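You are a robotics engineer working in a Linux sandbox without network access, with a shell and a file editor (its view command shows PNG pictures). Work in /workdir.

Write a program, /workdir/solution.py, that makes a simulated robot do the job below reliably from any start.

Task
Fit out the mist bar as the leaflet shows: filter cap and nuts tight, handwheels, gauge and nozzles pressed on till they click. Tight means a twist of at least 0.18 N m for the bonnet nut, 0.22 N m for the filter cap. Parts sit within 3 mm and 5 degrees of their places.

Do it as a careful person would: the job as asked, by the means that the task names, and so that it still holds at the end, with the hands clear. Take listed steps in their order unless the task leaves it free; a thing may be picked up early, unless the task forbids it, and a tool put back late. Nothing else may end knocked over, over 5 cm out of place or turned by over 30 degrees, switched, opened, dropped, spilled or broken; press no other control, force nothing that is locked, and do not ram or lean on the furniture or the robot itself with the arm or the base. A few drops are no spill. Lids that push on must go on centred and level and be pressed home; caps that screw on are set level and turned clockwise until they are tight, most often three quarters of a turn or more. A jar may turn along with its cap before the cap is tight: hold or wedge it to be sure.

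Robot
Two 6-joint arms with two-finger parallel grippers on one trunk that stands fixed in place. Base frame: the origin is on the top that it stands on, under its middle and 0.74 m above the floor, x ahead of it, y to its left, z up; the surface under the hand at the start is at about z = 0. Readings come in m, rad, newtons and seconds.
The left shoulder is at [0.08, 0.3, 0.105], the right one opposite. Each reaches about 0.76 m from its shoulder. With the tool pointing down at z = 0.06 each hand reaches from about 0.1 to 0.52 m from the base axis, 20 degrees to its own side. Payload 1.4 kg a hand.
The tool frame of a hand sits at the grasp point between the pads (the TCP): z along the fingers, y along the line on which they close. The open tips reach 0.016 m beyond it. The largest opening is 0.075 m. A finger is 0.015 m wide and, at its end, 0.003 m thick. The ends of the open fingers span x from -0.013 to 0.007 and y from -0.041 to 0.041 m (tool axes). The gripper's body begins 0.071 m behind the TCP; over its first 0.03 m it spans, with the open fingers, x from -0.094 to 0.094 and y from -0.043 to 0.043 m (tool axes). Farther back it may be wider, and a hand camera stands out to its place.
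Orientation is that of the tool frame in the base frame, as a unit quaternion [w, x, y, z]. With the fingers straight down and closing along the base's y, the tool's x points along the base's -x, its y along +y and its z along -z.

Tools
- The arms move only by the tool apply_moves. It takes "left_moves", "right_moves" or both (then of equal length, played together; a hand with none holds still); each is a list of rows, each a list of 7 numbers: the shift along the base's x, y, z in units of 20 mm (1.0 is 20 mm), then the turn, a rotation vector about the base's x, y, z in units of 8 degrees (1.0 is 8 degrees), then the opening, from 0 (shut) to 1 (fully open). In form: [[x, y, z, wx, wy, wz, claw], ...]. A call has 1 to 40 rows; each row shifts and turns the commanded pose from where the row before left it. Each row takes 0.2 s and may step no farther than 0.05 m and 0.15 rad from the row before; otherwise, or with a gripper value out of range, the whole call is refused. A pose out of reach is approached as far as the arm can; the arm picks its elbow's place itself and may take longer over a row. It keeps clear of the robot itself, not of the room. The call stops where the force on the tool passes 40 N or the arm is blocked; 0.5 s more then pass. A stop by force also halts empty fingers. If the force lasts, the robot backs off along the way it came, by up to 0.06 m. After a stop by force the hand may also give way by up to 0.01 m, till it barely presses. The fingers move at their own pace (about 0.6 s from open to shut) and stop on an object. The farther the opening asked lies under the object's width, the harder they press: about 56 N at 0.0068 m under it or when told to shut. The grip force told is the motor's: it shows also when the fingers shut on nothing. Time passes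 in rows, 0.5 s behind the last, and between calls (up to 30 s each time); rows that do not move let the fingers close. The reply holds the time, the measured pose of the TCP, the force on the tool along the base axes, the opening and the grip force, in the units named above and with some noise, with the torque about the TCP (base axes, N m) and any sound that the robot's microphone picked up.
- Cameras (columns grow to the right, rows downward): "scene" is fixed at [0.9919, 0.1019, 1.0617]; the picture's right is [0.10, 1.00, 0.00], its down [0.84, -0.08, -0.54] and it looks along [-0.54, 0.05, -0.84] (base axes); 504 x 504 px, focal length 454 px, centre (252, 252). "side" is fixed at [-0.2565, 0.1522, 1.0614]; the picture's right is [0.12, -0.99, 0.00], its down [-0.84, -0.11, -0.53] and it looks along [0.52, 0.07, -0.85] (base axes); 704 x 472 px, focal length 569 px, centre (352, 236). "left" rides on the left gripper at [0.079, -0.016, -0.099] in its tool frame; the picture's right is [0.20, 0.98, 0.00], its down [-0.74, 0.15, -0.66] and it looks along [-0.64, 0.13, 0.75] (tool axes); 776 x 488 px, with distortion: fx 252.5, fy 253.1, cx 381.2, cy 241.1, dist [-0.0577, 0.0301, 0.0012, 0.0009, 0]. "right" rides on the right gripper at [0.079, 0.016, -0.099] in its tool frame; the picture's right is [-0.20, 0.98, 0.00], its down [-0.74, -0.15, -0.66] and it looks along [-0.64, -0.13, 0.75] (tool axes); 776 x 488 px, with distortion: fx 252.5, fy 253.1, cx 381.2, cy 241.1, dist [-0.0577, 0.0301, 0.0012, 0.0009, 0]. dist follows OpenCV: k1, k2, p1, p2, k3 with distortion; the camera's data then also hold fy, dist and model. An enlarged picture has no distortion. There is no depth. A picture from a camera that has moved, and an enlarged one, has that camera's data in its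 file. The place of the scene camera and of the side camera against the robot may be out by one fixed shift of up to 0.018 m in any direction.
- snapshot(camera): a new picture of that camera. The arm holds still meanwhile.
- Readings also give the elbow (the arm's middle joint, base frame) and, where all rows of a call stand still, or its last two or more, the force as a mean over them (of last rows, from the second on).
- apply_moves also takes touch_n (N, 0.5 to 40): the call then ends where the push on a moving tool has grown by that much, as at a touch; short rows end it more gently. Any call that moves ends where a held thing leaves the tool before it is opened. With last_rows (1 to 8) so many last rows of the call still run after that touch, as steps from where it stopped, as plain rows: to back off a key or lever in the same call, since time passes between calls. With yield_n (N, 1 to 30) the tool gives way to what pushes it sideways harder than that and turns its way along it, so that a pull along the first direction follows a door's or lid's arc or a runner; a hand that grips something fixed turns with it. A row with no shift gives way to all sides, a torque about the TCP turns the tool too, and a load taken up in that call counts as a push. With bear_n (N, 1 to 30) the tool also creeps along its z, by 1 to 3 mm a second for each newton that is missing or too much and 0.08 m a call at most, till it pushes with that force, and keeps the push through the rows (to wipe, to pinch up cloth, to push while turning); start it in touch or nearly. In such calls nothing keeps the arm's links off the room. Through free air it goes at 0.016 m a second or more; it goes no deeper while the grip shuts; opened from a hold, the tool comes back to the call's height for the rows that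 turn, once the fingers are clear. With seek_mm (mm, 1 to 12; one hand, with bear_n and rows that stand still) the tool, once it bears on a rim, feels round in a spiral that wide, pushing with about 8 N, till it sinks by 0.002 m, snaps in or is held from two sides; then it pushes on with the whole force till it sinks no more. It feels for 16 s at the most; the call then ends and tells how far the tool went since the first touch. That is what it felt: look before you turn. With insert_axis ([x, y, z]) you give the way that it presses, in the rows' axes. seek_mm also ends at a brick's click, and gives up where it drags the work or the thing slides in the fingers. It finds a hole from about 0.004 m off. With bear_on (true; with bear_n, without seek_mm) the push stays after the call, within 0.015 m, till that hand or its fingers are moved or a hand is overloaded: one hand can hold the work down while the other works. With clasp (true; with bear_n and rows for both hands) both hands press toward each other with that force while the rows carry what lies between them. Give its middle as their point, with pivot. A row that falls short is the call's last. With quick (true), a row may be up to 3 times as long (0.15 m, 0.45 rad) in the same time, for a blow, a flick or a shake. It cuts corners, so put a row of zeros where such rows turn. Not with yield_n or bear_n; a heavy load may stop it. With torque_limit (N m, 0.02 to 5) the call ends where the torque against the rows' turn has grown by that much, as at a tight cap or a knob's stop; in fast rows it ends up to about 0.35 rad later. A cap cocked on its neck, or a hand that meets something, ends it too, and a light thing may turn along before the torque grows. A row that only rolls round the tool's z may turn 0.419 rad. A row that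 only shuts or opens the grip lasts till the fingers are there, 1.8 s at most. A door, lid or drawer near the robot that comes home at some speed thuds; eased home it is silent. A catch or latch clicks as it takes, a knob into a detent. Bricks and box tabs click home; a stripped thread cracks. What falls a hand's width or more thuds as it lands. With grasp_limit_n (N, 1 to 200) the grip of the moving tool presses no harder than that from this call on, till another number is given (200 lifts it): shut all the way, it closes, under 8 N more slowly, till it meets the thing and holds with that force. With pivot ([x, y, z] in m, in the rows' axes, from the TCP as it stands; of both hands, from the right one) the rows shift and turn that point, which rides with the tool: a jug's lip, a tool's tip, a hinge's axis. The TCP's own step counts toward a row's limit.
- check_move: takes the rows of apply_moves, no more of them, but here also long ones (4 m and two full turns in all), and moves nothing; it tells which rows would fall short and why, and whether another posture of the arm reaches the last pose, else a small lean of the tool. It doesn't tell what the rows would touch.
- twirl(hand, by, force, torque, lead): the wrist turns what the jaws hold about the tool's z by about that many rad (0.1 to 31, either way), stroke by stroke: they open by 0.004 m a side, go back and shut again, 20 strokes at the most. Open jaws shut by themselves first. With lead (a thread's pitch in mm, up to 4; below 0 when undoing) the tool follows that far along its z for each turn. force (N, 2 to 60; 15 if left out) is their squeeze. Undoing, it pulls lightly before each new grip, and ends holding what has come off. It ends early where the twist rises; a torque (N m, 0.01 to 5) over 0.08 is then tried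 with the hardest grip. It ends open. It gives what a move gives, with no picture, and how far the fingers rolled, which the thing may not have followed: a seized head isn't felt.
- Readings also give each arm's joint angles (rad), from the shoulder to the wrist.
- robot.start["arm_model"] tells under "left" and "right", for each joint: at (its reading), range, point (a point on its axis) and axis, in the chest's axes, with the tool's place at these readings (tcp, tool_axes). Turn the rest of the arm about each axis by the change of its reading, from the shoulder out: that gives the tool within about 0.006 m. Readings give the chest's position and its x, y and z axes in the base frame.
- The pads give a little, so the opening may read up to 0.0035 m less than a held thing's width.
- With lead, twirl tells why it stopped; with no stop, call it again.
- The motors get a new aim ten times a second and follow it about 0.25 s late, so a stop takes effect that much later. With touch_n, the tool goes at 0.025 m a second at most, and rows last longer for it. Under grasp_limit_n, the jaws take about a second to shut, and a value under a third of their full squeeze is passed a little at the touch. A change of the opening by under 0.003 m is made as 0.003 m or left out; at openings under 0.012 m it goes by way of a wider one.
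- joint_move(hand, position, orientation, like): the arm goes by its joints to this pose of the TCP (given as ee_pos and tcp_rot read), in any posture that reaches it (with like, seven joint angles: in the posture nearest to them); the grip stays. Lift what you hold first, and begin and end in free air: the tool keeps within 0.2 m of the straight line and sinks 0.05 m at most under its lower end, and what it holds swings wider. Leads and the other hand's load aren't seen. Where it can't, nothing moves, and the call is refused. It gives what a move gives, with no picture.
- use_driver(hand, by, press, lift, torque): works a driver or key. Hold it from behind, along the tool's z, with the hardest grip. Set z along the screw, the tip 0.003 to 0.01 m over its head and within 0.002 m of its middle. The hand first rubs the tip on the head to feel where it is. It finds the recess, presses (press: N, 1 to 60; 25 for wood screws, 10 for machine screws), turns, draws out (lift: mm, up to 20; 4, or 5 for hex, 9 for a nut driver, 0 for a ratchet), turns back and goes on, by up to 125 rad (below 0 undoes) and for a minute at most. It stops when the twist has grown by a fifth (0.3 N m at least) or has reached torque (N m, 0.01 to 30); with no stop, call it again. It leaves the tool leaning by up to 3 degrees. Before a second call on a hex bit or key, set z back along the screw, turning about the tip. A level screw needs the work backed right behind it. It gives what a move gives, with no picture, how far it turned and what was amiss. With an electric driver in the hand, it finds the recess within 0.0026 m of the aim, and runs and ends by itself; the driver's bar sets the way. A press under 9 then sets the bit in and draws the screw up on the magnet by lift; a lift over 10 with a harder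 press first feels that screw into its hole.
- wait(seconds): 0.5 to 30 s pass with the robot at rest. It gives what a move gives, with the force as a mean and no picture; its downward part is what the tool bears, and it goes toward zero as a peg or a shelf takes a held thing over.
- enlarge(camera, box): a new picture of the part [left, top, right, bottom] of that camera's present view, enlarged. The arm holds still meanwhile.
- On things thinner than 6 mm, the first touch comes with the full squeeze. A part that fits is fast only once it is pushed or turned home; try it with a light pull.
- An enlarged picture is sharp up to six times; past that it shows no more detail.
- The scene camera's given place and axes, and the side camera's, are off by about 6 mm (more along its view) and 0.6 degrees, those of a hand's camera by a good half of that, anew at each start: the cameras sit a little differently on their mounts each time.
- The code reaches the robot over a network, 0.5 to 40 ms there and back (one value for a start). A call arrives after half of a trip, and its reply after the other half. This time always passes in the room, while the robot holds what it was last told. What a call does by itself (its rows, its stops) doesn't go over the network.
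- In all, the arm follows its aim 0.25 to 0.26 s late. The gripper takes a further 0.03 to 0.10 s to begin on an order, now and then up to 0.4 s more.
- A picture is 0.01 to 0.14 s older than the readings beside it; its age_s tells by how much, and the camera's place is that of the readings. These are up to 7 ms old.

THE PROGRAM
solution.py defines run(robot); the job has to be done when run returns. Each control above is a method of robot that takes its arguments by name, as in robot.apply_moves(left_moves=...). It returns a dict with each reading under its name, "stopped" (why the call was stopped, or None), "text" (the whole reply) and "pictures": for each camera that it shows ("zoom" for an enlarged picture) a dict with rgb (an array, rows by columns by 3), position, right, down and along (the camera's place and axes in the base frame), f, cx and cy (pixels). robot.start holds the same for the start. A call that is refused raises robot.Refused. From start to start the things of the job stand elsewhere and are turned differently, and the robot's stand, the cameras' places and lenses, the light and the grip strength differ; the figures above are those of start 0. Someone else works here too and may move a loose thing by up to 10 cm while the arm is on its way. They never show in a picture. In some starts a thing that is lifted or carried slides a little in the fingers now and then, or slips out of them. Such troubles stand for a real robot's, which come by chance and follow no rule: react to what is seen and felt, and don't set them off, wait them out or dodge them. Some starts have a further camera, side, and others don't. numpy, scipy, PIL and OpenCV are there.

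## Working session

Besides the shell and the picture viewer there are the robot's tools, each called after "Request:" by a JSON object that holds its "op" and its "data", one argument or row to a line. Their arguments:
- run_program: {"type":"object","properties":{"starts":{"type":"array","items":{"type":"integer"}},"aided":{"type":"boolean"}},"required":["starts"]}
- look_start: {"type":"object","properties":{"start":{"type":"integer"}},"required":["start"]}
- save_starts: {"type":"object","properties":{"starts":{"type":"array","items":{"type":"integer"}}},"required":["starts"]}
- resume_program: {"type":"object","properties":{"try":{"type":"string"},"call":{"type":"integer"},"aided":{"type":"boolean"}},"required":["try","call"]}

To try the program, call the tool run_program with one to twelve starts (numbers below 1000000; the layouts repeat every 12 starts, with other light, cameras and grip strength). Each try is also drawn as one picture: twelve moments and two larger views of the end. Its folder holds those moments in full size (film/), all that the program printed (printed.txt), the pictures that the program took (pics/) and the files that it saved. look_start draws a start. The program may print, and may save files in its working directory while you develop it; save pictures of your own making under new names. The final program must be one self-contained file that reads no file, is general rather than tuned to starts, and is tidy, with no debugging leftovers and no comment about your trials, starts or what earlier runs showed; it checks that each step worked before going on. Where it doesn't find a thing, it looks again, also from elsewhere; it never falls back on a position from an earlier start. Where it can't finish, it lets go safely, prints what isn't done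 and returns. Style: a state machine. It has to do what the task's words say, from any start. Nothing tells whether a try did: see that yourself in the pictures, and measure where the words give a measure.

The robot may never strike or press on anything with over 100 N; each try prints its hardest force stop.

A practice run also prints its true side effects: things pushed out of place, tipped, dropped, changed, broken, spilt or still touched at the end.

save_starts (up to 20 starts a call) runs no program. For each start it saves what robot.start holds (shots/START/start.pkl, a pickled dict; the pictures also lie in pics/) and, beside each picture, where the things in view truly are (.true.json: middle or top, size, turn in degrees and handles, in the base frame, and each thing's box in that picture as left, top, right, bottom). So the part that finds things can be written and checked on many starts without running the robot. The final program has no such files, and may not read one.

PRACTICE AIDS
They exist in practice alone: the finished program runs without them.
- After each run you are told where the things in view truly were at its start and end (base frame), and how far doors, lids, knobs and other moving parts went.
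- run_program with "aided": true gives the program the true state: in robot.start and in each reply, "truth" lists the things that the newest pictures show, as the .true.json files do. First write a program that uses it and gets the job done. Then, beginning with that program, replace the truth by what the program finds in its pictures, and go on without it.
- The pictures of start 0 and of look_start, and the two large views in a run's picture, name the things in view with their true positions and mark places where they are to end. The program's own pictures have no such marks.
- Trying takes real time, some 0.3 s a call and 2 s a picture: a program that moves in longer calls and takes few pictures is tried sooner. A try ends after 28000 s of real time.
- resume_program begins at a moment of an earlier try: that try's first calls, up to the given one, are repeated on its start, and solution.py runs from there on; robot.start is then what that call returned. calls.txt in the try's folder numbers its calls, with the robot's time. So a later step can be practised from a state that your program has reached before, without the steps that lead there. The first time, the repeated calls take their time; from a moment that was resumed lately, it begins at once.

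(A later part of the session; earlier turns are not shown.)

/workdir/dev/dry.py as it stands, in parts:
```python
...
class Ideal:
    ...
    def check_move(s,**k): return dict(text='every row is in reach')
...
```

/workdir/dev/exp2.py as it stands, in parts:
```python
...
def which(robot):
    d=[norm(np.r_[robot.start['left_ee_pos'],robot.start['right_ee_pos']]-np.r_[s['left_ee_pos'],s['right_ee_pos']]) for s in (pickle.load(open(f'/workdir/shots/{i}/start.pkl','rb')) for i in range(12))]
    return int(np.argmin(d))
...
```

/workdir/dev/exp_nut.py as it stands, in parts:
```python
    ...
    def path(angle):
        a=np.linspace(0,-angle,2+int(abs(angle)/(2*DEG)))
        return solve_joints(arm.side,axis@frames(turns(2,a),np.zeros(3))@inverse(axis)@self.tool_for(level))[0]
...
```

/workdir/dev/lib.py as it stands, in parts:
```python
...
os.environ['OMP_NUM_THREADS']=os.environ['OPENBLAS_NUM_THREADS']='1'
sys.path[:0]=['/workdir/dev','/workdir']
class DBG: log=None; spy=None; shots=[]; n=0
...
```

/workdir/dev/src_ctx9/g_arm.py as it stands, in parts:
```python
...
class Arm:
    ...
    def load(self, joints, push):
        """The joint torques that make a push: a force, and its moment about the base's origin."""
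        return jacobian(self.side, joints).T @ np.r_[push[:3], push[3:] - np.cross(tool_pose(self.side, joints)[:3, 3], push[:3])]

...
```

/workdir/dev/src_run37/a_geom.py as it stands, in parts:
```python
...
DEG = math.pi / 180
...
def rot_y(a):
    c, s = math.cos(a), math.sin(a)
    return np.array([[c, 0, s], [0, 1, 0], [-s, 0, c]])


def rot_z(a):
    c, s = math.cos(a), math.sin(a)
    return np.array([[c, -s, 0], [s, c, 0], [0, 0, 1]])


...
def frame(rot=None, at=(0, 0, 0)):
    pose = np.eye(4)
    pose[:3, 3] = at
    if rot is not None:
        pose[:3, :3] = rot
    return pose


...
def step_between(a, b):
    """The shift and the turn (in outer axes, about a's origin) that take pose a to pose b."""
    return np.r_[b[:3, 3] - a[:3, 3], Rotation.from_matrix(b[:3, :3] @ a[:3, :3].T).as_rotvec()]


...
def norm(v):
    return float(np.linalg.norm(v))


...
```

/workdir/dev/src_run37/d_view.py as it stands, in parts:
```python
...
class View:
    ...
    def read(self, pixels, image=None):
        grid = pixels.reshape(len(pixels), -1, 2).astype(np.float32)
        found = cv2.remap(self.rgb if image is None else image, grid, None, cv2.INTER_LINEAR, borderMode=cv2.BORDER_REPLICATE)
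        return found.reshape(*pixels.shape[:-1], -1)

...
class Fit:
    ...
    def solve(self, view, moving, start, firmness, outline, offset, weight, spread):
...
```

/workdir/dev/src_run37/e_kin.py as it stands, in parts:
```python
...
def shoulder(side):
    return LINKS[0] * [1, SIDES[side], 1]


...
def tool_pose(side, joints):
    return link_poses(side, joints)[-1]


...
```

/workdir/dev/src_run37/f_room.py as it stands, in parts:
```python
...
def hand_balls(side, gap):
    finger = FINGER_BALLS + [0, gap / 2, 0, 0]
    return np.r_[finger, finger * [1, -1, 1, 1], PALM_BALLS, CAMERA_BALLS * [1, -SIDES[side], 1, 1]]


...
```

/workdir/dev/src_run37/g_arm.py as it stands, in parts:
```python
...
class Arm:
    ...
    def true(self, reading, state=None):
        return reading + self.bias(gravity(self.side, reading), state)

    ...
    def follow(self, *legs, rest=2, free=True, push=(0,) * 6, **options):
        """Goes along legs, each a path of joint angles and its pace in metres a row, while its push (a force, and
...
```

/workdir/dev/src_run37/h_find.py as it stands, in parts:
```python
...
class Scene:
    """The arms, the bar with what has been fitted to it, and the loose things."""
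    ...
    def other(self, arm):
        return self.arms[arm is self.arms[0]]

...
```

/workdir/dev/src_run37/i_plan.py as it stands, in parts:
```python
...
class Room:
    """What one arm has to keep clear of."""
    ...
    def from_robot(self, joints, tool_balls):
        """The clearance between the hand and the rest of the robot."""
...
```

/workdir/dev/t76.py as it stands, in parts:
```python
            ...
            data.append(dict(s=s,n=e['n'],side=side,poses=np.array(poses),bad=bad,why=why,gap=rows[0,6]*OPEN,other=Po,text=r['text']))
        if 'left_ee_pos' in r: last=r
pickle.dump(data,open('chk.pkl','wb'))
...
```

```bash
cd /workdir && cat > solution.py <<'EOF'
import sys; sys.path.insert(0,'/workdir/dev')
from lib import *
import re
def run(robot):
    sc=Scene(robot); v=int(round(robot.start['left_ee_pos'][0]*1e4)+round(robot.start['right_ee_pos'][2]*1e4)); rng=np.random.default_rng(v)
    arm=sc.arms[v%2]; other=sc.other(arm); sg=1 if arm.side=='left' else -1
    for a in sc.arms: a.follow((PARKED,FAST),rest=3)
    out=[]
    for phase in (0,1):
        if phase: other.follow((PARKED+[-sg*1.4,0,0,0,0,0],FAST),rest=3)
        for k in range(110):
            while True:
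                p=np.array([rng.uniform(-.14,.26),sg*rng.uniform(-.3,.42),0.0])
                d=p[:2]-shoulder(arm.side)[:2]
                if norm(d)<.09 or norm(p[:2])<.07: continue
                R=rot_z(math.atan2(d[1],d[0]))@rot_y(-rng.uniform(-.5,1.0))@rot_x(rng.normal()*.15)@rot_y(math.pi)@rot_z(rng.uniform(-1.9,1.9))
                poses=np.array([frame(R,p+[0,0,z]) for z in np.linspace(.15,.008,30)]); q,ins=arm.solve(poses)
                if ins.min()>.03 and Room(sc,arm).from_robot(q[:1],hand_balls(arm.side,.03))[0]>.03 and Room(sc,arm).from_robot(q[-1:],hand_balls(arm.side,.03))[0]<.05+.1*(k%4==0): break
            via=np.linspace(arm.aim,q[0]-[0,.3,0,0,0,0],6)[1:]
            P=np.r_[tool_pose(arm.side,np.r_[[arm.aim],via]),poses]
            rows=[np.r_[step_between(a,b)/np.repeat([.02,8*DEG],3),.4].tolist() for a,b in zip(P,P[1:])]
            try: t=robot.check_move(**{arm.side+'_moves':rows})['text']
            except robot.Refused as e: t='REFUSED '+str(e)
            out.append(dict(side=arm.side,poses=P[1:],text=t,other=other.read.copy()))
    pickle.dump(out,open('probe.pkl','wb'))
EOF
grep -c "def rot_x" src/a_geom.py; python - <<'EOF'
import json
for s in (1,13):
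    try:
        T=json.load(open(f'/workdir/shots/{s}/pics/000_scene.true.json'))
    except Exception as e: print(e); continue
    T=T['things'] if isinstance(T,dict) else T
    print(s,[t['centre'] for t in T if 'cartridge' in t['name']])
EOF
ls shots/1
```

```text
1
1 [[0.2, -0.006, 0.029], [0.048, 0.174, 0.029], [0.561, -0.036, 0.029], [0.462, 0.116, 0.029]]
[Errno 2] No such file or directory: '/workdir/shots/13/pics/000_scene.true.json'
pics
start.pkl
```

Request:
{"op": "run_program", "data": {
  "starts": [0,1,2,3,4,5],
  "aided": true
}}

```text
start 0: the program ran to its end; ended at 17 s after 223 calls; force stops 0; side effects: none; picture: runs/038_start0/film.png
truly, at the start (base frame, m): valve cartridge middle [0.51, 0.036, 0.029], turned -9.0 degrees; valve cartridge middle [0.272, 0.087, 0.029], turned 44.0 degrees; valve cartridge middle [0.351, -0.147, 0.029], turned -65.0 degrees; valve cartridge middle [0.368, -0.069, 0.029], turned 32.0 degrees; filter screen middle [0.367, 0.513, 0.031], turned -134.0 degrees; sealing ring middle [0.75, 0.312, 0.031], turned -146.0 degrees; bonnet nut middle [0.292, 0.164, 0.008], turned -31.0 degrees; red handwheel middle [0.285, 0.283, 0.008], turned 165.0 degrees; blue mist nozzle middle [0.189, 0.042, 0.009], turned 128.0 degrees; bonnet nut middle [0.221, 0.127, 0.008], turned 142.0 degrees; red handwheel middle [0.522, 0.398, 0.008], turned 20.0 degrees; orange mist nozzle middle [0.415, -0.02, 0.009], turned -139.0 degrees; bonnet nut middle [0.155, -0.032, 0.008], turned -79.0 degrees; red handwheel middle [0.428, 0.277, 0.008], turned 141.0 degrees; orange mist nozzle middle [0.22, -0.012, 0.009], turned -20.0 degrees; bonnet nut middle [0.136, 0.209, 0.008], turned 161.0 degrees
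truly, at the end (base frame, m): valve cartridge middle [0.51, 0.036, 0.029], turned -9.0 degrees; valve cartridge middle [0.272, 0.087, 0.029], turned 44.0 degrees; valve cartridge middle [0.351, -0.147, 0.029], turned -65.0 degrees; valve cartridge middle [0.368, -0.069, 0.029], turned 32.0 degrees; filter screen middle [0.367, 0.513, 0.031], turned -134.0 degrees; sealing ring middle [0.75, 0.312, 0.031], turned -146.0 degrees; bonnet nut middle [0.292, 0.164, 0.008], turned -31.0 degrees; red handwheel middle [0.285, 0.283, 0.008], turned 165.0 degrees; blue mist nozzle middle [0.189, 0.042, 0.009], turned 128.0 degrees; bonnet nut middle [0.221, 0.127, 0.008], turned 142.0 degrees; red handwheel middle [0.522, 0.398, 0.008], turned 20.0 degrees; orange mist nozzle middle [0.415, -0.02, 0.009], turned -139.0 degrees; bonnet nut middle [0.155, -0.032, 0.008], turned -79.0 degrees; red handwheel middle [0.428, 0.277, 0.008], turned 141.0 degrees; orange mist nozzle middle [0.22, -0.012, 0.009], turned -20.0 degrees; bonnet nut middle [0.136, 0.209, 0.008], turned 161.0 degrees

start 1: the program ran to its end; ended at 16 s after 223 calls; force stops 0; side effects: none; picture: runs/038_start1/film.png
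truly, at the start (base frame, m): valve cartridge middle [0.2, -0.006, 0.029], turned -45.0 degrees; valve cartridge middle [0.048, 0.174, 0.029], turned 9.0 degrees; valve cartridge middle [0.561, -0.036, 0.029], turned 59.0 degrees; valve cartridge middle [0.462, 0.116, 0.029], turned 135.0 degrees; filter screen middle [0.453, 0.348, 0.031], turned -111.0 degrees; sealing ring middle [0.364, 0.656, 0.031], turned -108.0 degrees; bonnet nut middle [0.107, 0.502, 0.008], turned -53.0 degrees; red handwheel middle [0.152, 0.436, 0.008], turned -156.0 degrees; blue mist nozzle middle [0.432, 0.266, 0.009], turned 8.0 degrees; bonnet nut middle [0.154, 0.345, 0.008], turned 50.0 degrees; red handwheel middle [0.433, 0.192, 0.008], turned 68.0 degrees; orange mist nozzle middle [0.349, -0.174, 0.009], turned -1.0 degrees; bonnet nut middle [0.19, 0.06, 0.008], turned -3.0 degrees; red handwheel middle [0.143, 0.269, 0.008], turned 159.0 degrees; orange mist nozzle middle [0.485, -0.005, 0.009], turned -147.0 degrees; bonnet nut middle [0.219, 0.204, 0.008], turned -130.0 degrees
truly, at the end (base frame, m): valve cartridge middle [0.2, -0.006, 0.029], turned -45.0 degrees; valve cartridge middle [0.048, 0.174, 0.029], turned 9.0 degrees; valve cartridge middle [0.561, -0.036, 0.029], turned 59.0 degrees; valve cartridge middle [0.462, 0.116, 0.029], turned 135.0 degrees; filter screen middle [0.453, 0.348, 0.031], turned -111.0 degrees; sealing ring middle [0.364, 0.656, 0.031], turned -108.0 degrees; bonnet nut middle [0.107, 0.502, 0.008], turned -53.0 degrees; red handwheel middle [0.152, 0.436, 0.008], turned -156.0 degrees; blue mist nozzle middle [0.432, 0.266, 0.009], turned 8.0 degrees; bonnet nut middle [0.154, 0.345, 0.008], turned 50.0 degrees; red handwheel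 middle [0.433, 0.192, 0.008], turned 68.0 degrees; orange mist nozzle middle [0.349, -0.174, 0.009], turned -1.0 degrees; bonnet nut middle [0.19, 0.06, 0.008], turned -3.0 degrees; red handwheel middle [0.143, 0.269, 0.008], turned 159.0 degrees; orange mist nozzle middle [0.485, -0.005, 0.009], turned -147.0 degrees; bonnet nut middle [0.219, 0.204, 0.008], turned -130.0 degrees

start 2: the program ran to its end; ended at 22 s after 223 calls; force stops 0; side effects: none; picture: runs/038_start2/film.png
truly, at the start (base frame, m): valve cartridge middle [0.284, 0.063, 0.029], turned -126.0 degrees; valve cartridge middle [0.319, 0.256, 0.029], turned 96.0 degrees; valve cartridge middle [0.162, 0.28, 0.029], turned -30.0 degrees; valve cartridge middle [0.335, -0.136, 0.029], turned 169.0 degrees; filter screen middle [0.408, 0.315, 0.031], turned 56.0 degrees; sealing ring middle [0.799, 0.322, 0.031], turned -110.0 degrees; bonnet nut middle [0.478, 0.099, 0.008], turned 24.0 degrees; red handwheel middle [0.223, 0.31, 0.008], turned -119.0 degrees; blue mist nozzle middle [0.208, 0.2, 0.009], turned -161.0 degrees; bonnet nut middle [0.339, 0.377, 0.008], turned 104.0 degrees; red handwheel middle [0.526, 0.422, 0.008], turned 2.0 degrees; orange mist nozzle middle [0.138, 0.074, 0.009], turned -78.0 degrees; bonnet nut middle [0.133, 0.228, 0.008], turned -44.0 degrees; red handwheel middle [0.441, 0.507, 0.008], turned -172.0 degrees; orange mist nozzle middle [0.236, 0.094, 0.009], turned 88.0 degrees; bonnet nut middle [0.316, -0.247, 0.008], turned 138.0 degrees
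truly, at the end (base frame, m): valve cartridge middle [0.284, 0.063, 0.029], turned -126.0 degrees; valve cartridge middle [0.319, 0.256, 0.029], turned 96.0 degrees; valve cartridge middle [0.162, 0.28, 0.029], turned -30.0 degrees; valve cartridge middle [0.335, -0.136, 0.029], turned 169.0 degrees; filter screen middle [0.408, 0.315, 0.031], turned 56.0 degrees; sealing ring middle [0.799, 0.322, 0.031], turned -110.0 degrees; bonnet nut middle [0.478, 0.099, 0.008], turned 24.0 degrees; red handwheel middle [0.223, 0.31, 0.008], turned -119.0 degrees; blue mist nozzle middle [0.208, 0.2, 0.009], turned -161.0 degrees; bonnet nut middle [0.339, 0.377, 0.008], turned 104.0 degrees; red handwheel middle [0.526, 0.422, 0.008], turned 2.0 degrees; orange mist nozzle middle [0.138, 0.074, 0.009], turned -78.0 degrees; bonnet nut middle [0.133, 0.228, 0.008], turned -44.0 degrees; red handwheel middle [0.441, 0.507, 0.008], turned -172.0 degrees; orange mist nozzle middle [0.236, 0.094, 0.009], turned 88.0 degrees; bonnet nut middle [0.316, -0.247, 0.008], turned 138.0 degrees

start 3: the program ran to its end; ended at 24 s after 223 calls; force stops 0; side effects: none; picture: runs/038_start3/film.png
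truly, at the start (base frame, m): valve cartridge middle [0.494, -0.529, 0.029], turned 173.0 degrees; valve cartridge middle [0.34, -0.651, 0.029], turned 0.0 degrees; valve cartridge middle [0.314, -0.561, 0.029], turned -149.0 degrees; valve cartridge middle [0.25, -0.559, 0.029], turned -121.0 degrees; filter screen middle [0.571, -0.01, 0.031], turned 50.0 degrees; sealing ring middle [0.433, -0.03, 0.031], turned -88.0 degrees; bonnet nut middle [0.348, -0.049, 0.008], turned -43.0 degrees; red handwheel middle [0.11, -0.456, 0.008], turned 112.0 degrees; blue mist nozzle middle [0.278, -0.413, 0.014], turned -180.0 degrees; bonnet nut middle [0.122, -0.169, 0.008], turned -6.0 degrees; red handwheel middle [0.148, -0.039, 0.008], turned -177.0 degrees; orange mist nozzle middle [0.467, -0.401, 0.009], turned 25.0 degrees; bonnet nut middle [0.274, -0.634, 0.008], turned 93.0 degrees; red handwheel middle [0.242, -0.271, 0.008], turned 74.0 degrees; orange mist nozzle middle [0.133, -0.583, 0.009], turned -20.0 degrees; bonnet nut middle [0.566, -0.681, 0.008], turned -5.0 degrees
truly, at the end (base frame, m): valve cartridge middle [0.494, -0.529, 0.029], turned 173.0 degrees; valve cartridge middle [0.34, -0.651, 0.029], turned 0.0 degrees; valve cartridge middle [0.314, -0.561, 0.029], turned -149.0 degrees; valve cartridge middle [0.25, -0.559, 0.029], turned -121.0 degrees; filter screen middle [0.571, -0.01, 0.031], turned 50.0 degrees; sealing ring middle [0.433, -0.03, 0.031], turned -88.0 degrees; bonnet nut middle [0.348, -0.049, 0.008], turned -43.0 degrees; red handwheel middle [0.11, -0.456, 0.008], turned 112.0 degrees; blue mist nozzle middle [0.278, -0.413, 0.014], turned -180.0 degrees; bonnet nut middle [0.122, -0.169, 0.008], turned -6.0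 degrees; red handwheel middle [0.148, -0.039, 0.008], turned -177.0 degrees; orange mist nozzle middle [0.467, -0.401, 0.009], turned 25.0 degrees; bonnet nut middle [0.274, -0.634, 0.008], turned 93.0 degrees; red handwheel middle [0.242, -0.271, 0.008], turned 74.0 degrees; orange mist nozzle middle [0.133, -0.583, 0.009], turned -20.0 degrees; bonnet nut middle [0.566, -0.681, 0.008], turned -5.0 degrees

start 4: the program ran to its end; ended at 19 s after 223 calls; force stops 0; side effects: none; picture: runs/038_start4/film.png
truly, at the start (base frame, m): valve cartridge middle [0.202, -0.336, 0.029], turned 117.0 degrees; valve cartridge middle [0.501, -0.397, 0.029], turned -178.0 degrees; valve cartridge middle [0.535, -0.657, 0.029], turned 101.0 degrees; valve cartridge middle [0.301, -0.402, 0.029], turned 169.0 degrees; filter screen middle [0.413, 0.181, 0.031], turned 62.0 degrees; sealing ring middle [0.489, 0.089, 0.031], turned -86.0 degrees; bonnet nut middle [0.143, -0.137, 0.008], turned 55.0 degrees; red handwheel middle [0.393, 0.063, 0.008], turned -86.0 degrees; blue mist nozzle middle [0.506, -0.546, 0.009], turned -3.0 degrees; bonnet nut middle [0.494, -0.301, 0.008], turned 102.0 degrees; red handwheel middle [0.252, -0.146, 0.008], turned -125.0 degrees; orange mist nozzle middle [0.546, -0.707, 0.009], turned 1.0 degrees; bonnet nut middle [0.126, -0.425, 0.008], turned -139.0 degrees; red handwheel middle [0.135, 0.032, 0.008], turned 37.0 degrees; orange mist nozzle middle [0.546, -0.538, 0.009], turned 85.0 degrees; bonnet nut middle [0.266, -0.531, 0.008], turned -1.0 degrees
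truly, at the end (base frame, m): valve cartridge middle [0.202, -0.336, 0.029], turned 117.0 degrees; valve cartridge middle [0.501, -0.397, 0.029], turned -178.0 degrees; valve cartridge middle [0.535, -0.657, 0.029], turned 101.0 degrees; valve cartridge middle [0.301, -0.402, 0.029], turned 169.0 degrees; filter screen middle [0.413, 0.181, 0.031], turned 62.0 degrees; sealing ring middle [0.489, 0.089, 0.031], turned -86.0 degrees; bonnet nut middle [0.143, -0.137, 0.008], turned 55.0 degrees; red handwheel middle [0.393, 0.063, 0.008], turned -86.0 degrees; blue mist nozzle middle [0.506, -0.546, 0.009], turned -3.0 degrees; bonnet nut middle [0.494, -0.301, 0.008], turned 102.0 degrees; red handwheel middle [0.252, -0.146, 0.008], turned -125.0 degrees; orange mist nozzle middle [0.546, -0.707, 0.009], turned 1.0 degrees; bonnet nut middle [0.126, -0.425, 0.008], turned -139.0 degrees; red handwheel middle [0.135, 0.032, 0.008], turned 37.0 degrees; orange mist nozzle middle [0.546, -0.538, 0.009], turned 85.0 degrees; bonnet nut middle [0.266, -0.531, 0.008], turned -1.0 degrees

start 5: the program ran to its end; ended at 22 s after 223 calls; force stops 0; side effects: none; picture: runs/038_start5/film.png
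truly, at the start (base frame, m): valve cartridge middle [0.827, -0.26, 0.029], turned -66.0 degrees; valve cartridge middle [0.784, -0.233, 0.029], turned -40.0 degrees; valve cartridge middle [0.622, -0.259, 0.029], turned 180.0 degrees; valve cartridge middle [0.58, -0.438, 0.029], turned -50.0 degrees; filter screen middle [0.364, 0.257, 0.031], turned 72.0 degrees; sealing ring middle [0.175, 0.059, 0.031], turned -45.0 degrees; bonnet nut middle [0.31, -0.515, 0.008], turned 113.0 degrees; red handwheel middle [0.204, -0.199, 0.008], turned 28.0 degrees; blue mist nozzle middle [0.397, -0.565, 0.009], turned -48.0 degrees; bonnet nut middle [0.364, -0.368, 0.008], turned 94.0 degrees; red handwheel middle [0.341, -0.277, 0.008], turned -55.0 degrees; orange mist nozzle middle [0.75, -0.285, 0.009], turned -4.0 degrees; bonnet nut middle [0.405, -0.311, 0.008], turned 47.0 degrees; red handwheel middle [0.261, -0.239, 0.008], turned -106.0 degrees; orange mist nozzle middle [0.652, -0.519, 0.009], turned 55.0 degrees; bonnet nut middle [0.42, -0.471, 0.008], turned 13.0 degrees
truly, at the end (base frame, m): valve cartridge middle [0.827, -0.26, 0.029], turned -66.0 degrees; valve cartridge middle [0.784, -0.233, 0.029], turned -40.0 degrees; valve cartridge middle [0.622, -0.259, 0.029], turned 180.0 degrees; valve cartridge middle [0.58, -0.438, 0.029], turned -50.0 degrees; filter screen middle [0.364, 0.257, 0.031], turned 72.0 degrees; sealing ring middle [0.175, 0.059, 0.031], turned -45.0 degrees; bonnet nut middle [0.31, -0.515, 0.008], turned 113.0 degrees; red handwheel middle [0.204, -0.199, 0.008], turned 28.0 degrees; blue mist nozzle middle [0.397, -0.565, 0.009], turned -48.0 degrees; bonnet nut middle [0.364, -0.368, 0.008], turned 94.0 degrees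; red handwheel middle [0.341, -0.277, 0.008], turned -55.0 degrees; orange mist nozzle middle [0.75, -0.285, 0.009], turned -4.0 degrees; bonnet nut middle [0.405, -0.311, 0.008], turned 47.0 degrees; red handwheel middle [0.261, -0.239, 0.008], turned -106.0 degrees; orange mist nozzle middle [0.652, -0.519, 0.009], turned 55.0 degrees; bonnet nut middle [0.42, -0.471, 0.008], turned 13.0 degrees
```

```bash
cd /workdir; ls; wc -l src/*; ls runs | tail -20
```

```text
build.py
dev
mont.py
pics
runs
shots
solution.py
src
start0
v
    89 src/a_geom.py
   162 src/b_solids.py
   113 src/c_models.py
   271 src/d_view.py
    85 src/e_kin.py
    98 src/f_room.py
   294 src/g_arm.py
   377 src/h_find.py
    96 src/i_plan.py
   268 src/j_grasp.py
   117 src/k_survey.py
   580 src/l_job.py
  2550 total
036_start4
036_start6
037_start12
037_start13
037_start14
037_start15
037_start16
037_start17
037_start18
037_start19
037_start20
037_start21
037_start22
037_start23
038_start0
038_start1
038_start2
038_start3
038_start4
038_start5
```

```bash
cd /workdir; cat solution.py; cat src/f_room.py; cat src/e_kin.py
```

```text
import sys; sys.path.insert(0,'/workdir/dev')
from lib import *
import re
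def run(robot):
    sc=Scene(robot); v=int(round(robot.start['left_ee_pos'][0]*1e4)+round(robot.start['right_ee_pos'][2]*1e4)); rng=np.random.default_rng(v)
    arm=sc.arms[v%2]; other=sc.other(arm); sg=1 if arm.side=='left' else -1
    for a in sc.arms: a.follow((PARKED,FAST),rest=3)
    out=[]
    for phase in (0,1):
        if phase: other.follow((PARKED+[-sg*1.4,0,0,0,0,0],FAST),rest=3)
        for k in range(110):
            while True:
                p=np.array([rng.uniform(-.14,.26),sg*rng.uniform(-.3,.42),0.0])
                d=p[:2]-shoulder(arm.side)[:2]
                if norm(d)<.09 or norm(p[:2])<.07: continue
                R=rot_z(math.atan2(d[1],d[0]))@rot_y(-rng.uniform(-.5,1.0))@rot_x(rng.normal()*.15)@rot_y(math.pi)@rot_z(rng.uniform(-1.9,1.9))
                poses=np.array([frame(R,p+[0,0,z]) for z in np.linspace(.15,.008,30)]); q,ins=arm.solve(poses)
                if ins.min()>.03 and Room(sc,arm).from_robot(q[:1],hand_balls(arm.side,.03))[0]>.03 and Room(sc,arm).from_robot(q[-1:],hand_balls(arm.side,.03))[0]<.05+.1*(k%4==0): break
            via=np.linspace(arm.aim,q[0]-[0,.3,0,0,0,0],6)[1:]
            P=np.r_[tool_pose(arm.side,np.r_[[arm.aim],via]),poses]
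            rows=[np.r_[step_between(a,b)/np.repeat([.02,8*DEG],3),.4].tolist() for a,b in zip(P,P[1:])]
            try: t=robot.check_move(**{arm.side+'_moves':rows})['text']
            except robot.Refused as e: t='REFUSED '+str(e)
            out.append(dict(side=arm.side,poses=P[1:],text=t,other=other.read.copy()))
    pickle.dump(out,open('probe.pkl','wb'))


# ---------------------------------------------------------------- clearance

def balls_along(start, end, radius, last=None):
    """Balls (middle and radius, from mm) that fill a rod or a cone."""
    last = radius if last is None else last
    count = 1 + math.ceil(norm(np.subtract(end, start)) / max(0.55 * (radius + last), 3.5))
    return np.linspace([*start, radius], [*end, last], count) * MM


FINGER_BALLS = np.concatenate([
    balls_along((6.5, 1.5, 14.5), (6.5, 2.5, -5), 1.6, 2.6), balls_along((0, 1.5, 14.5), (-3, 2.5, -5), 1.6, 2.6),
    balls_along((-6.5, 1.5, 14.5), (-23, 2.5, -5), 1.6, 2.6), balls_along((5, 4, -10), (4, 6, -25), 4, 6),
    balls_along((-25, 4, -10), (-36, 6, -25), 4, 6), balls_along((-10, 4, -10), (-16, 6, -25), 4, 6),
    balls_along((2, 9, -35), (0, 15, -54), 9, 14), balls_along((-44, 8, -36), (-88, 8, -60), 8, 7),
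    balls_along((-25, 15, -52), (-60, 15, -56), 14, 12), balls_along((6, 27, -60), (-88, 22, -61), 6)])
PALM_BALLS = np.concatenate([
    *(balls_along((x, -34, -80), (x, 34, -80), 14) for x in (-6, -32, -58, -81)),
    balls_along((-44, 0, -105), (-44, 0, -150), 31), balls_along((-80, 0, -100), (-80, 0, -106), 17)])
CAMERA_BALLS = np.concatenate([balls_along((-5, 4, -119), (72, 15, -112), 7), [[0.086, 0.017, -0.108, 0.016]]])
ARM_BALLS = ((1, balls_along((0, 0, 60), (0, 0, 264), 42)), (2, balls_along((-55, 0, 30), (-60, 0, 245), 36)),
             (3, balls_along((0, 0, 0), (0, 0, 74), 40)))


def hand_balls(side, gap):
    finger = FINGER_BALLS + [0, gap / 2, 0, 0]
    return np.r_[finger, finger * [1, -1, 1, 1], PALM_BALLS, CAMERA_BALLS * [1, -SIDES[side], 1, 1]]


def part_balls(kind):
    """Balls that roughly fill a part."""
    balls = []
    for radius, low, high in kind.solids[0].drums:
        size = np.clip((high - low) / 2, 3 * MM, radius)
        turn = np.arange(10) * math.pi / 5 if radius - size > 1.5 * MM else np.zeros(1)
        for z in np.linspace(min(low + size, (low + high) / 2), max(high - size, (low + high) / 2), math.ceil((high - low) / size / 1.5)):
            out = (radius - size) * (len(turn) > 1)
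            balls += [(out * math.cos(a), out * math.sin(a), z, radius - out) for a in turn]
    return np.array(balls)


def placed(poses, balls):
    """Balls carried to each of the poses."""
    middles = balls[:, :3] @ np.swapaxes(poses[..., :3, :3], -1, -2) + poses[..., None, :3, 3]
    return np.concatenate([middles, np.broadcast_to(balls[:, 3:], middles.shape[:-1] + (1,))], -1)


def arm_balls(side, joints, tool_balls):
    poses = link_poses(side, joints)
    return np.concatenate([placed(poses[-1], tool_balls)] + [placed(poses[i], balls) for i, balls in ARM_BALLS], -2)


class Obstacle:
    """A box (three half sizes) or a drum about its z (radius and half height), with a margin for doubt."""

    def __init__(self, pose, half, margin=0.0):
        self.pose, self.half, self.margin = pose, np.array(half, float), margin
        self.extent = np.abs(pose[:3, :3]) @ self.half[[0, -2, -1]] + margin

    def distance(self, points):
        local = (points - self.pose[:3, 3]) @ self.pose[:3, :3]
        if len(self.half) == 2:
            local = np.c_[np.hypot(local[:, 0], local[:, 1]), local[:, 2]]
        over = np.abs(local) - self.half
        return np.linalg.norm(np.maximum(over, 0), axis=1) + np.minimum(over.max(1), 0) - self.margin


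def obstacles_of(body, margin=0.0):
    found = []
    for solid in body.solids:
        pose = body.pose @ solid.pose
        if isinstance(solid, Hull):
            found.append(Obstacle(pose @ frame(None, solid.middle), np.ptp(solid.corners, axis=0) / 2, margin))
        else:
            found += [Obstacle(pose @ frame(None, (0, 0, (low + high) / 2)), (radius, (high - low) / 2), margin)
                      for radius, low, high in solid.drums]
    return found


def clearance(balls, obstacles, most=0.03):
    """The least distance between each set of balls and the obstacles, up to `most`."""
    flat = balls.reshape(-1, 4)
    least = np.full(len(flat), most)
    low, high = (flat[:, :3] - flat[:, 3:] - most).T.copy(), (flat[:, :3] + flat[:, 3:] + most).T.copy()
    lowest, highest = low.min(1), high.max(1)
    for obstacle in obstacles:
        a, b = obstacle.pose[:3, 3] - obstacle.extent, obstacle.pose[:3, 3] + obstacle.extent
        if (b < lowest).any() or (a > highest).any():
            continue
        near = np.flatnonzero((low[0] < b[0]) & (high[0] > a[0]) & (low[1] < b[1]) & (high[1] > a[1]) & (low[2] < b[2]))
        if len(near):
            least[near] = np.minimum(least[near], obstacle.distance(flat[near, :3]) - flat[near, 3])
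    return least.reshape(balls.shape[:-1]).min(-1)


def height_over_table(balls):
    return (balls[..., 2] - balls[..., 3]).min(-1)


# ---------------------------------------------------------------- the arm's build

SIDES = {"left": 1.0, "right": -1.0}
LINKS = np.array([[0.06, 0.3, 0.105], [0.02, 0, 0], [0, 0, 0.264], [-0.06, 0, 0.245], [0, 0, 0.0741], [0, 0, 0]])
AXES = (2, 1, 1, 1, 0, 2)
TCP = np.array([0.044, 0, 0.1661])
MASSES = (None, (1.47, (0, 0, 0.13)), (0.98, (-0.05, 0, 0.12)), (0.47, (0, 0, 0.05)), (0.4, (0, 0, 0)), (0.8, (0.009, 0, 0.066)))
LOWEST = np.array([-2.55, -1.5, 0.42, -1.49, -1.49, -2.0])
HIGHEST = np.array([2.55, 2.0, 3.0, 1.49, 1.49, 2.0])


def turns(axis, angles):
    """Rotations about one of the three axes, for an array of angles."""
    angles = np.asarray(angles, float)
    rot = np.zeros(angles.shape + (3, 3))
    i, j = (axis + 1) % 3, (axis + 2) % 3
    rot[..., axis, axis] = 1
    rot[..., i, i] = rot[..., j, j] = np.cos(angles)
    rot[..., j, i] = np.sin(angles)
    rot[..., i, j] = -rot[..., j, i]
    return rot


def frames(rots, ats):
    poses = np.zeros(np.broadcast_shapes(np.shape(rots)[:-2], np.shape(ats)[:-1]) + (4, 4))
    poses[..., :3, :3], poses[..., :3, 3], poses[..., 3, 3] = rots, ats, 1
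    return poses


def shoulder(side):
    return LINKS[0] * [1, SIDES[side], 1]


def link_poses(side, joints):
    """The poses of the six links and of the tool, for one set of joint angles or many."""
    poses = [frames(turns(2, joints[..., 0]), shoulder(side))]
    for i in range(1, 6):
        poses.append(poses[-1] @ frames(turns(AXES[i], joints[..., i]), LINKS[i]))
    return poses + [poses[-1] @ frame(None, TCP)]


def tool_pose(side, joints):
    return link_poses(side, joints)[-1]


def jacobian(side, joints):
    poses = link_poses(side, joints)
    axes = np.array([pose[:3, axis] for pose, axis in zip(poses, AXES)])
    return np.c_[np.cross(axes, [poses[-1][:3, 3] - pose[:3, 3] for pose in poses[:6]]), axes].T


def torques_for(side, joints, push):
    """The joint torques that make a push: a force, and its moment about the base's origin."""
    return np.stack([((push[3:] - np.cross(pose[..., :3, 3], push[:3])) * pose[..., :3, axis]).sum(-1)
                     for pose, axis in zip(link_poses(side, joints), AXES)], -1)


def gravity(side, joints):
    """The torque that the arm's own weight puts on each joint."""
    poses, torques, weight, moment = link_poses(side, joints), np.zeros(6), 0.0, np.zeros(3)
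    for i in range(5, 0, -1):
        weight, moment = weight + 9.81 * MASSES[i][0], moment + 9.81 * MASSES[i][0] * carry(poses[i], MASSES[i][1])
        torques[i] = np.cross(UP, moment - weight * poses[i][:3, 3]) @ poses[i][:3, AXES[i]]
    return torques


def solve_joints(side, poses):
    """The joint angles for tool poses, and how far beyond the stretched arm those lie."""
    rot = poses[..., :3, :3]
    wrist = poses[..., :3, 3] - rot @ TCP - shoulder(side)
    swing = np.arctan2(wrist[..., 1], wrist[..., 0])
    rest = turns(2, -swing) @ rot
    pitch = np.arctan2(rest[..., 0, 2], rest[..., 2, 2]) % (2 * math.pi)
    out = np.hypot(wrist[..., 0], wrist[..., 1]) - LINKS[1, 0] - LINKS[4, 2] * np.sin(pitch)
    up = wrist[..., 2] - LINKS[4, 2] * np.cos(pitch)
    upper, fore = LINKS[2, 2], norm(LINKS[3])
    cosine = (out * out + up * up - upper ** 2 - fore ** 2) / (2 * upper * fore)
    bend = np.arccos(np.clip(cosine, -1, 1))
    lift = np.arctan2(out, up) - np.arctan2(fore * np.sin(bend), upper + fore * np.cos(bend))
    elbow = bend + math.atan2(-LINKS[3, 0], LINKS[3, 2])
    joints = np.stack([swing, lift, elbow, pitch - lift - elbow, np.arcsin(np.clip(-rest[..., 1, 2], -1, 1)),
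                       np.arctan2(rest[..., 1, 0], rest[..., 1, 1])], -1)
    return joints, np.maximum(np.abs(cosine) - 1, 0)
```

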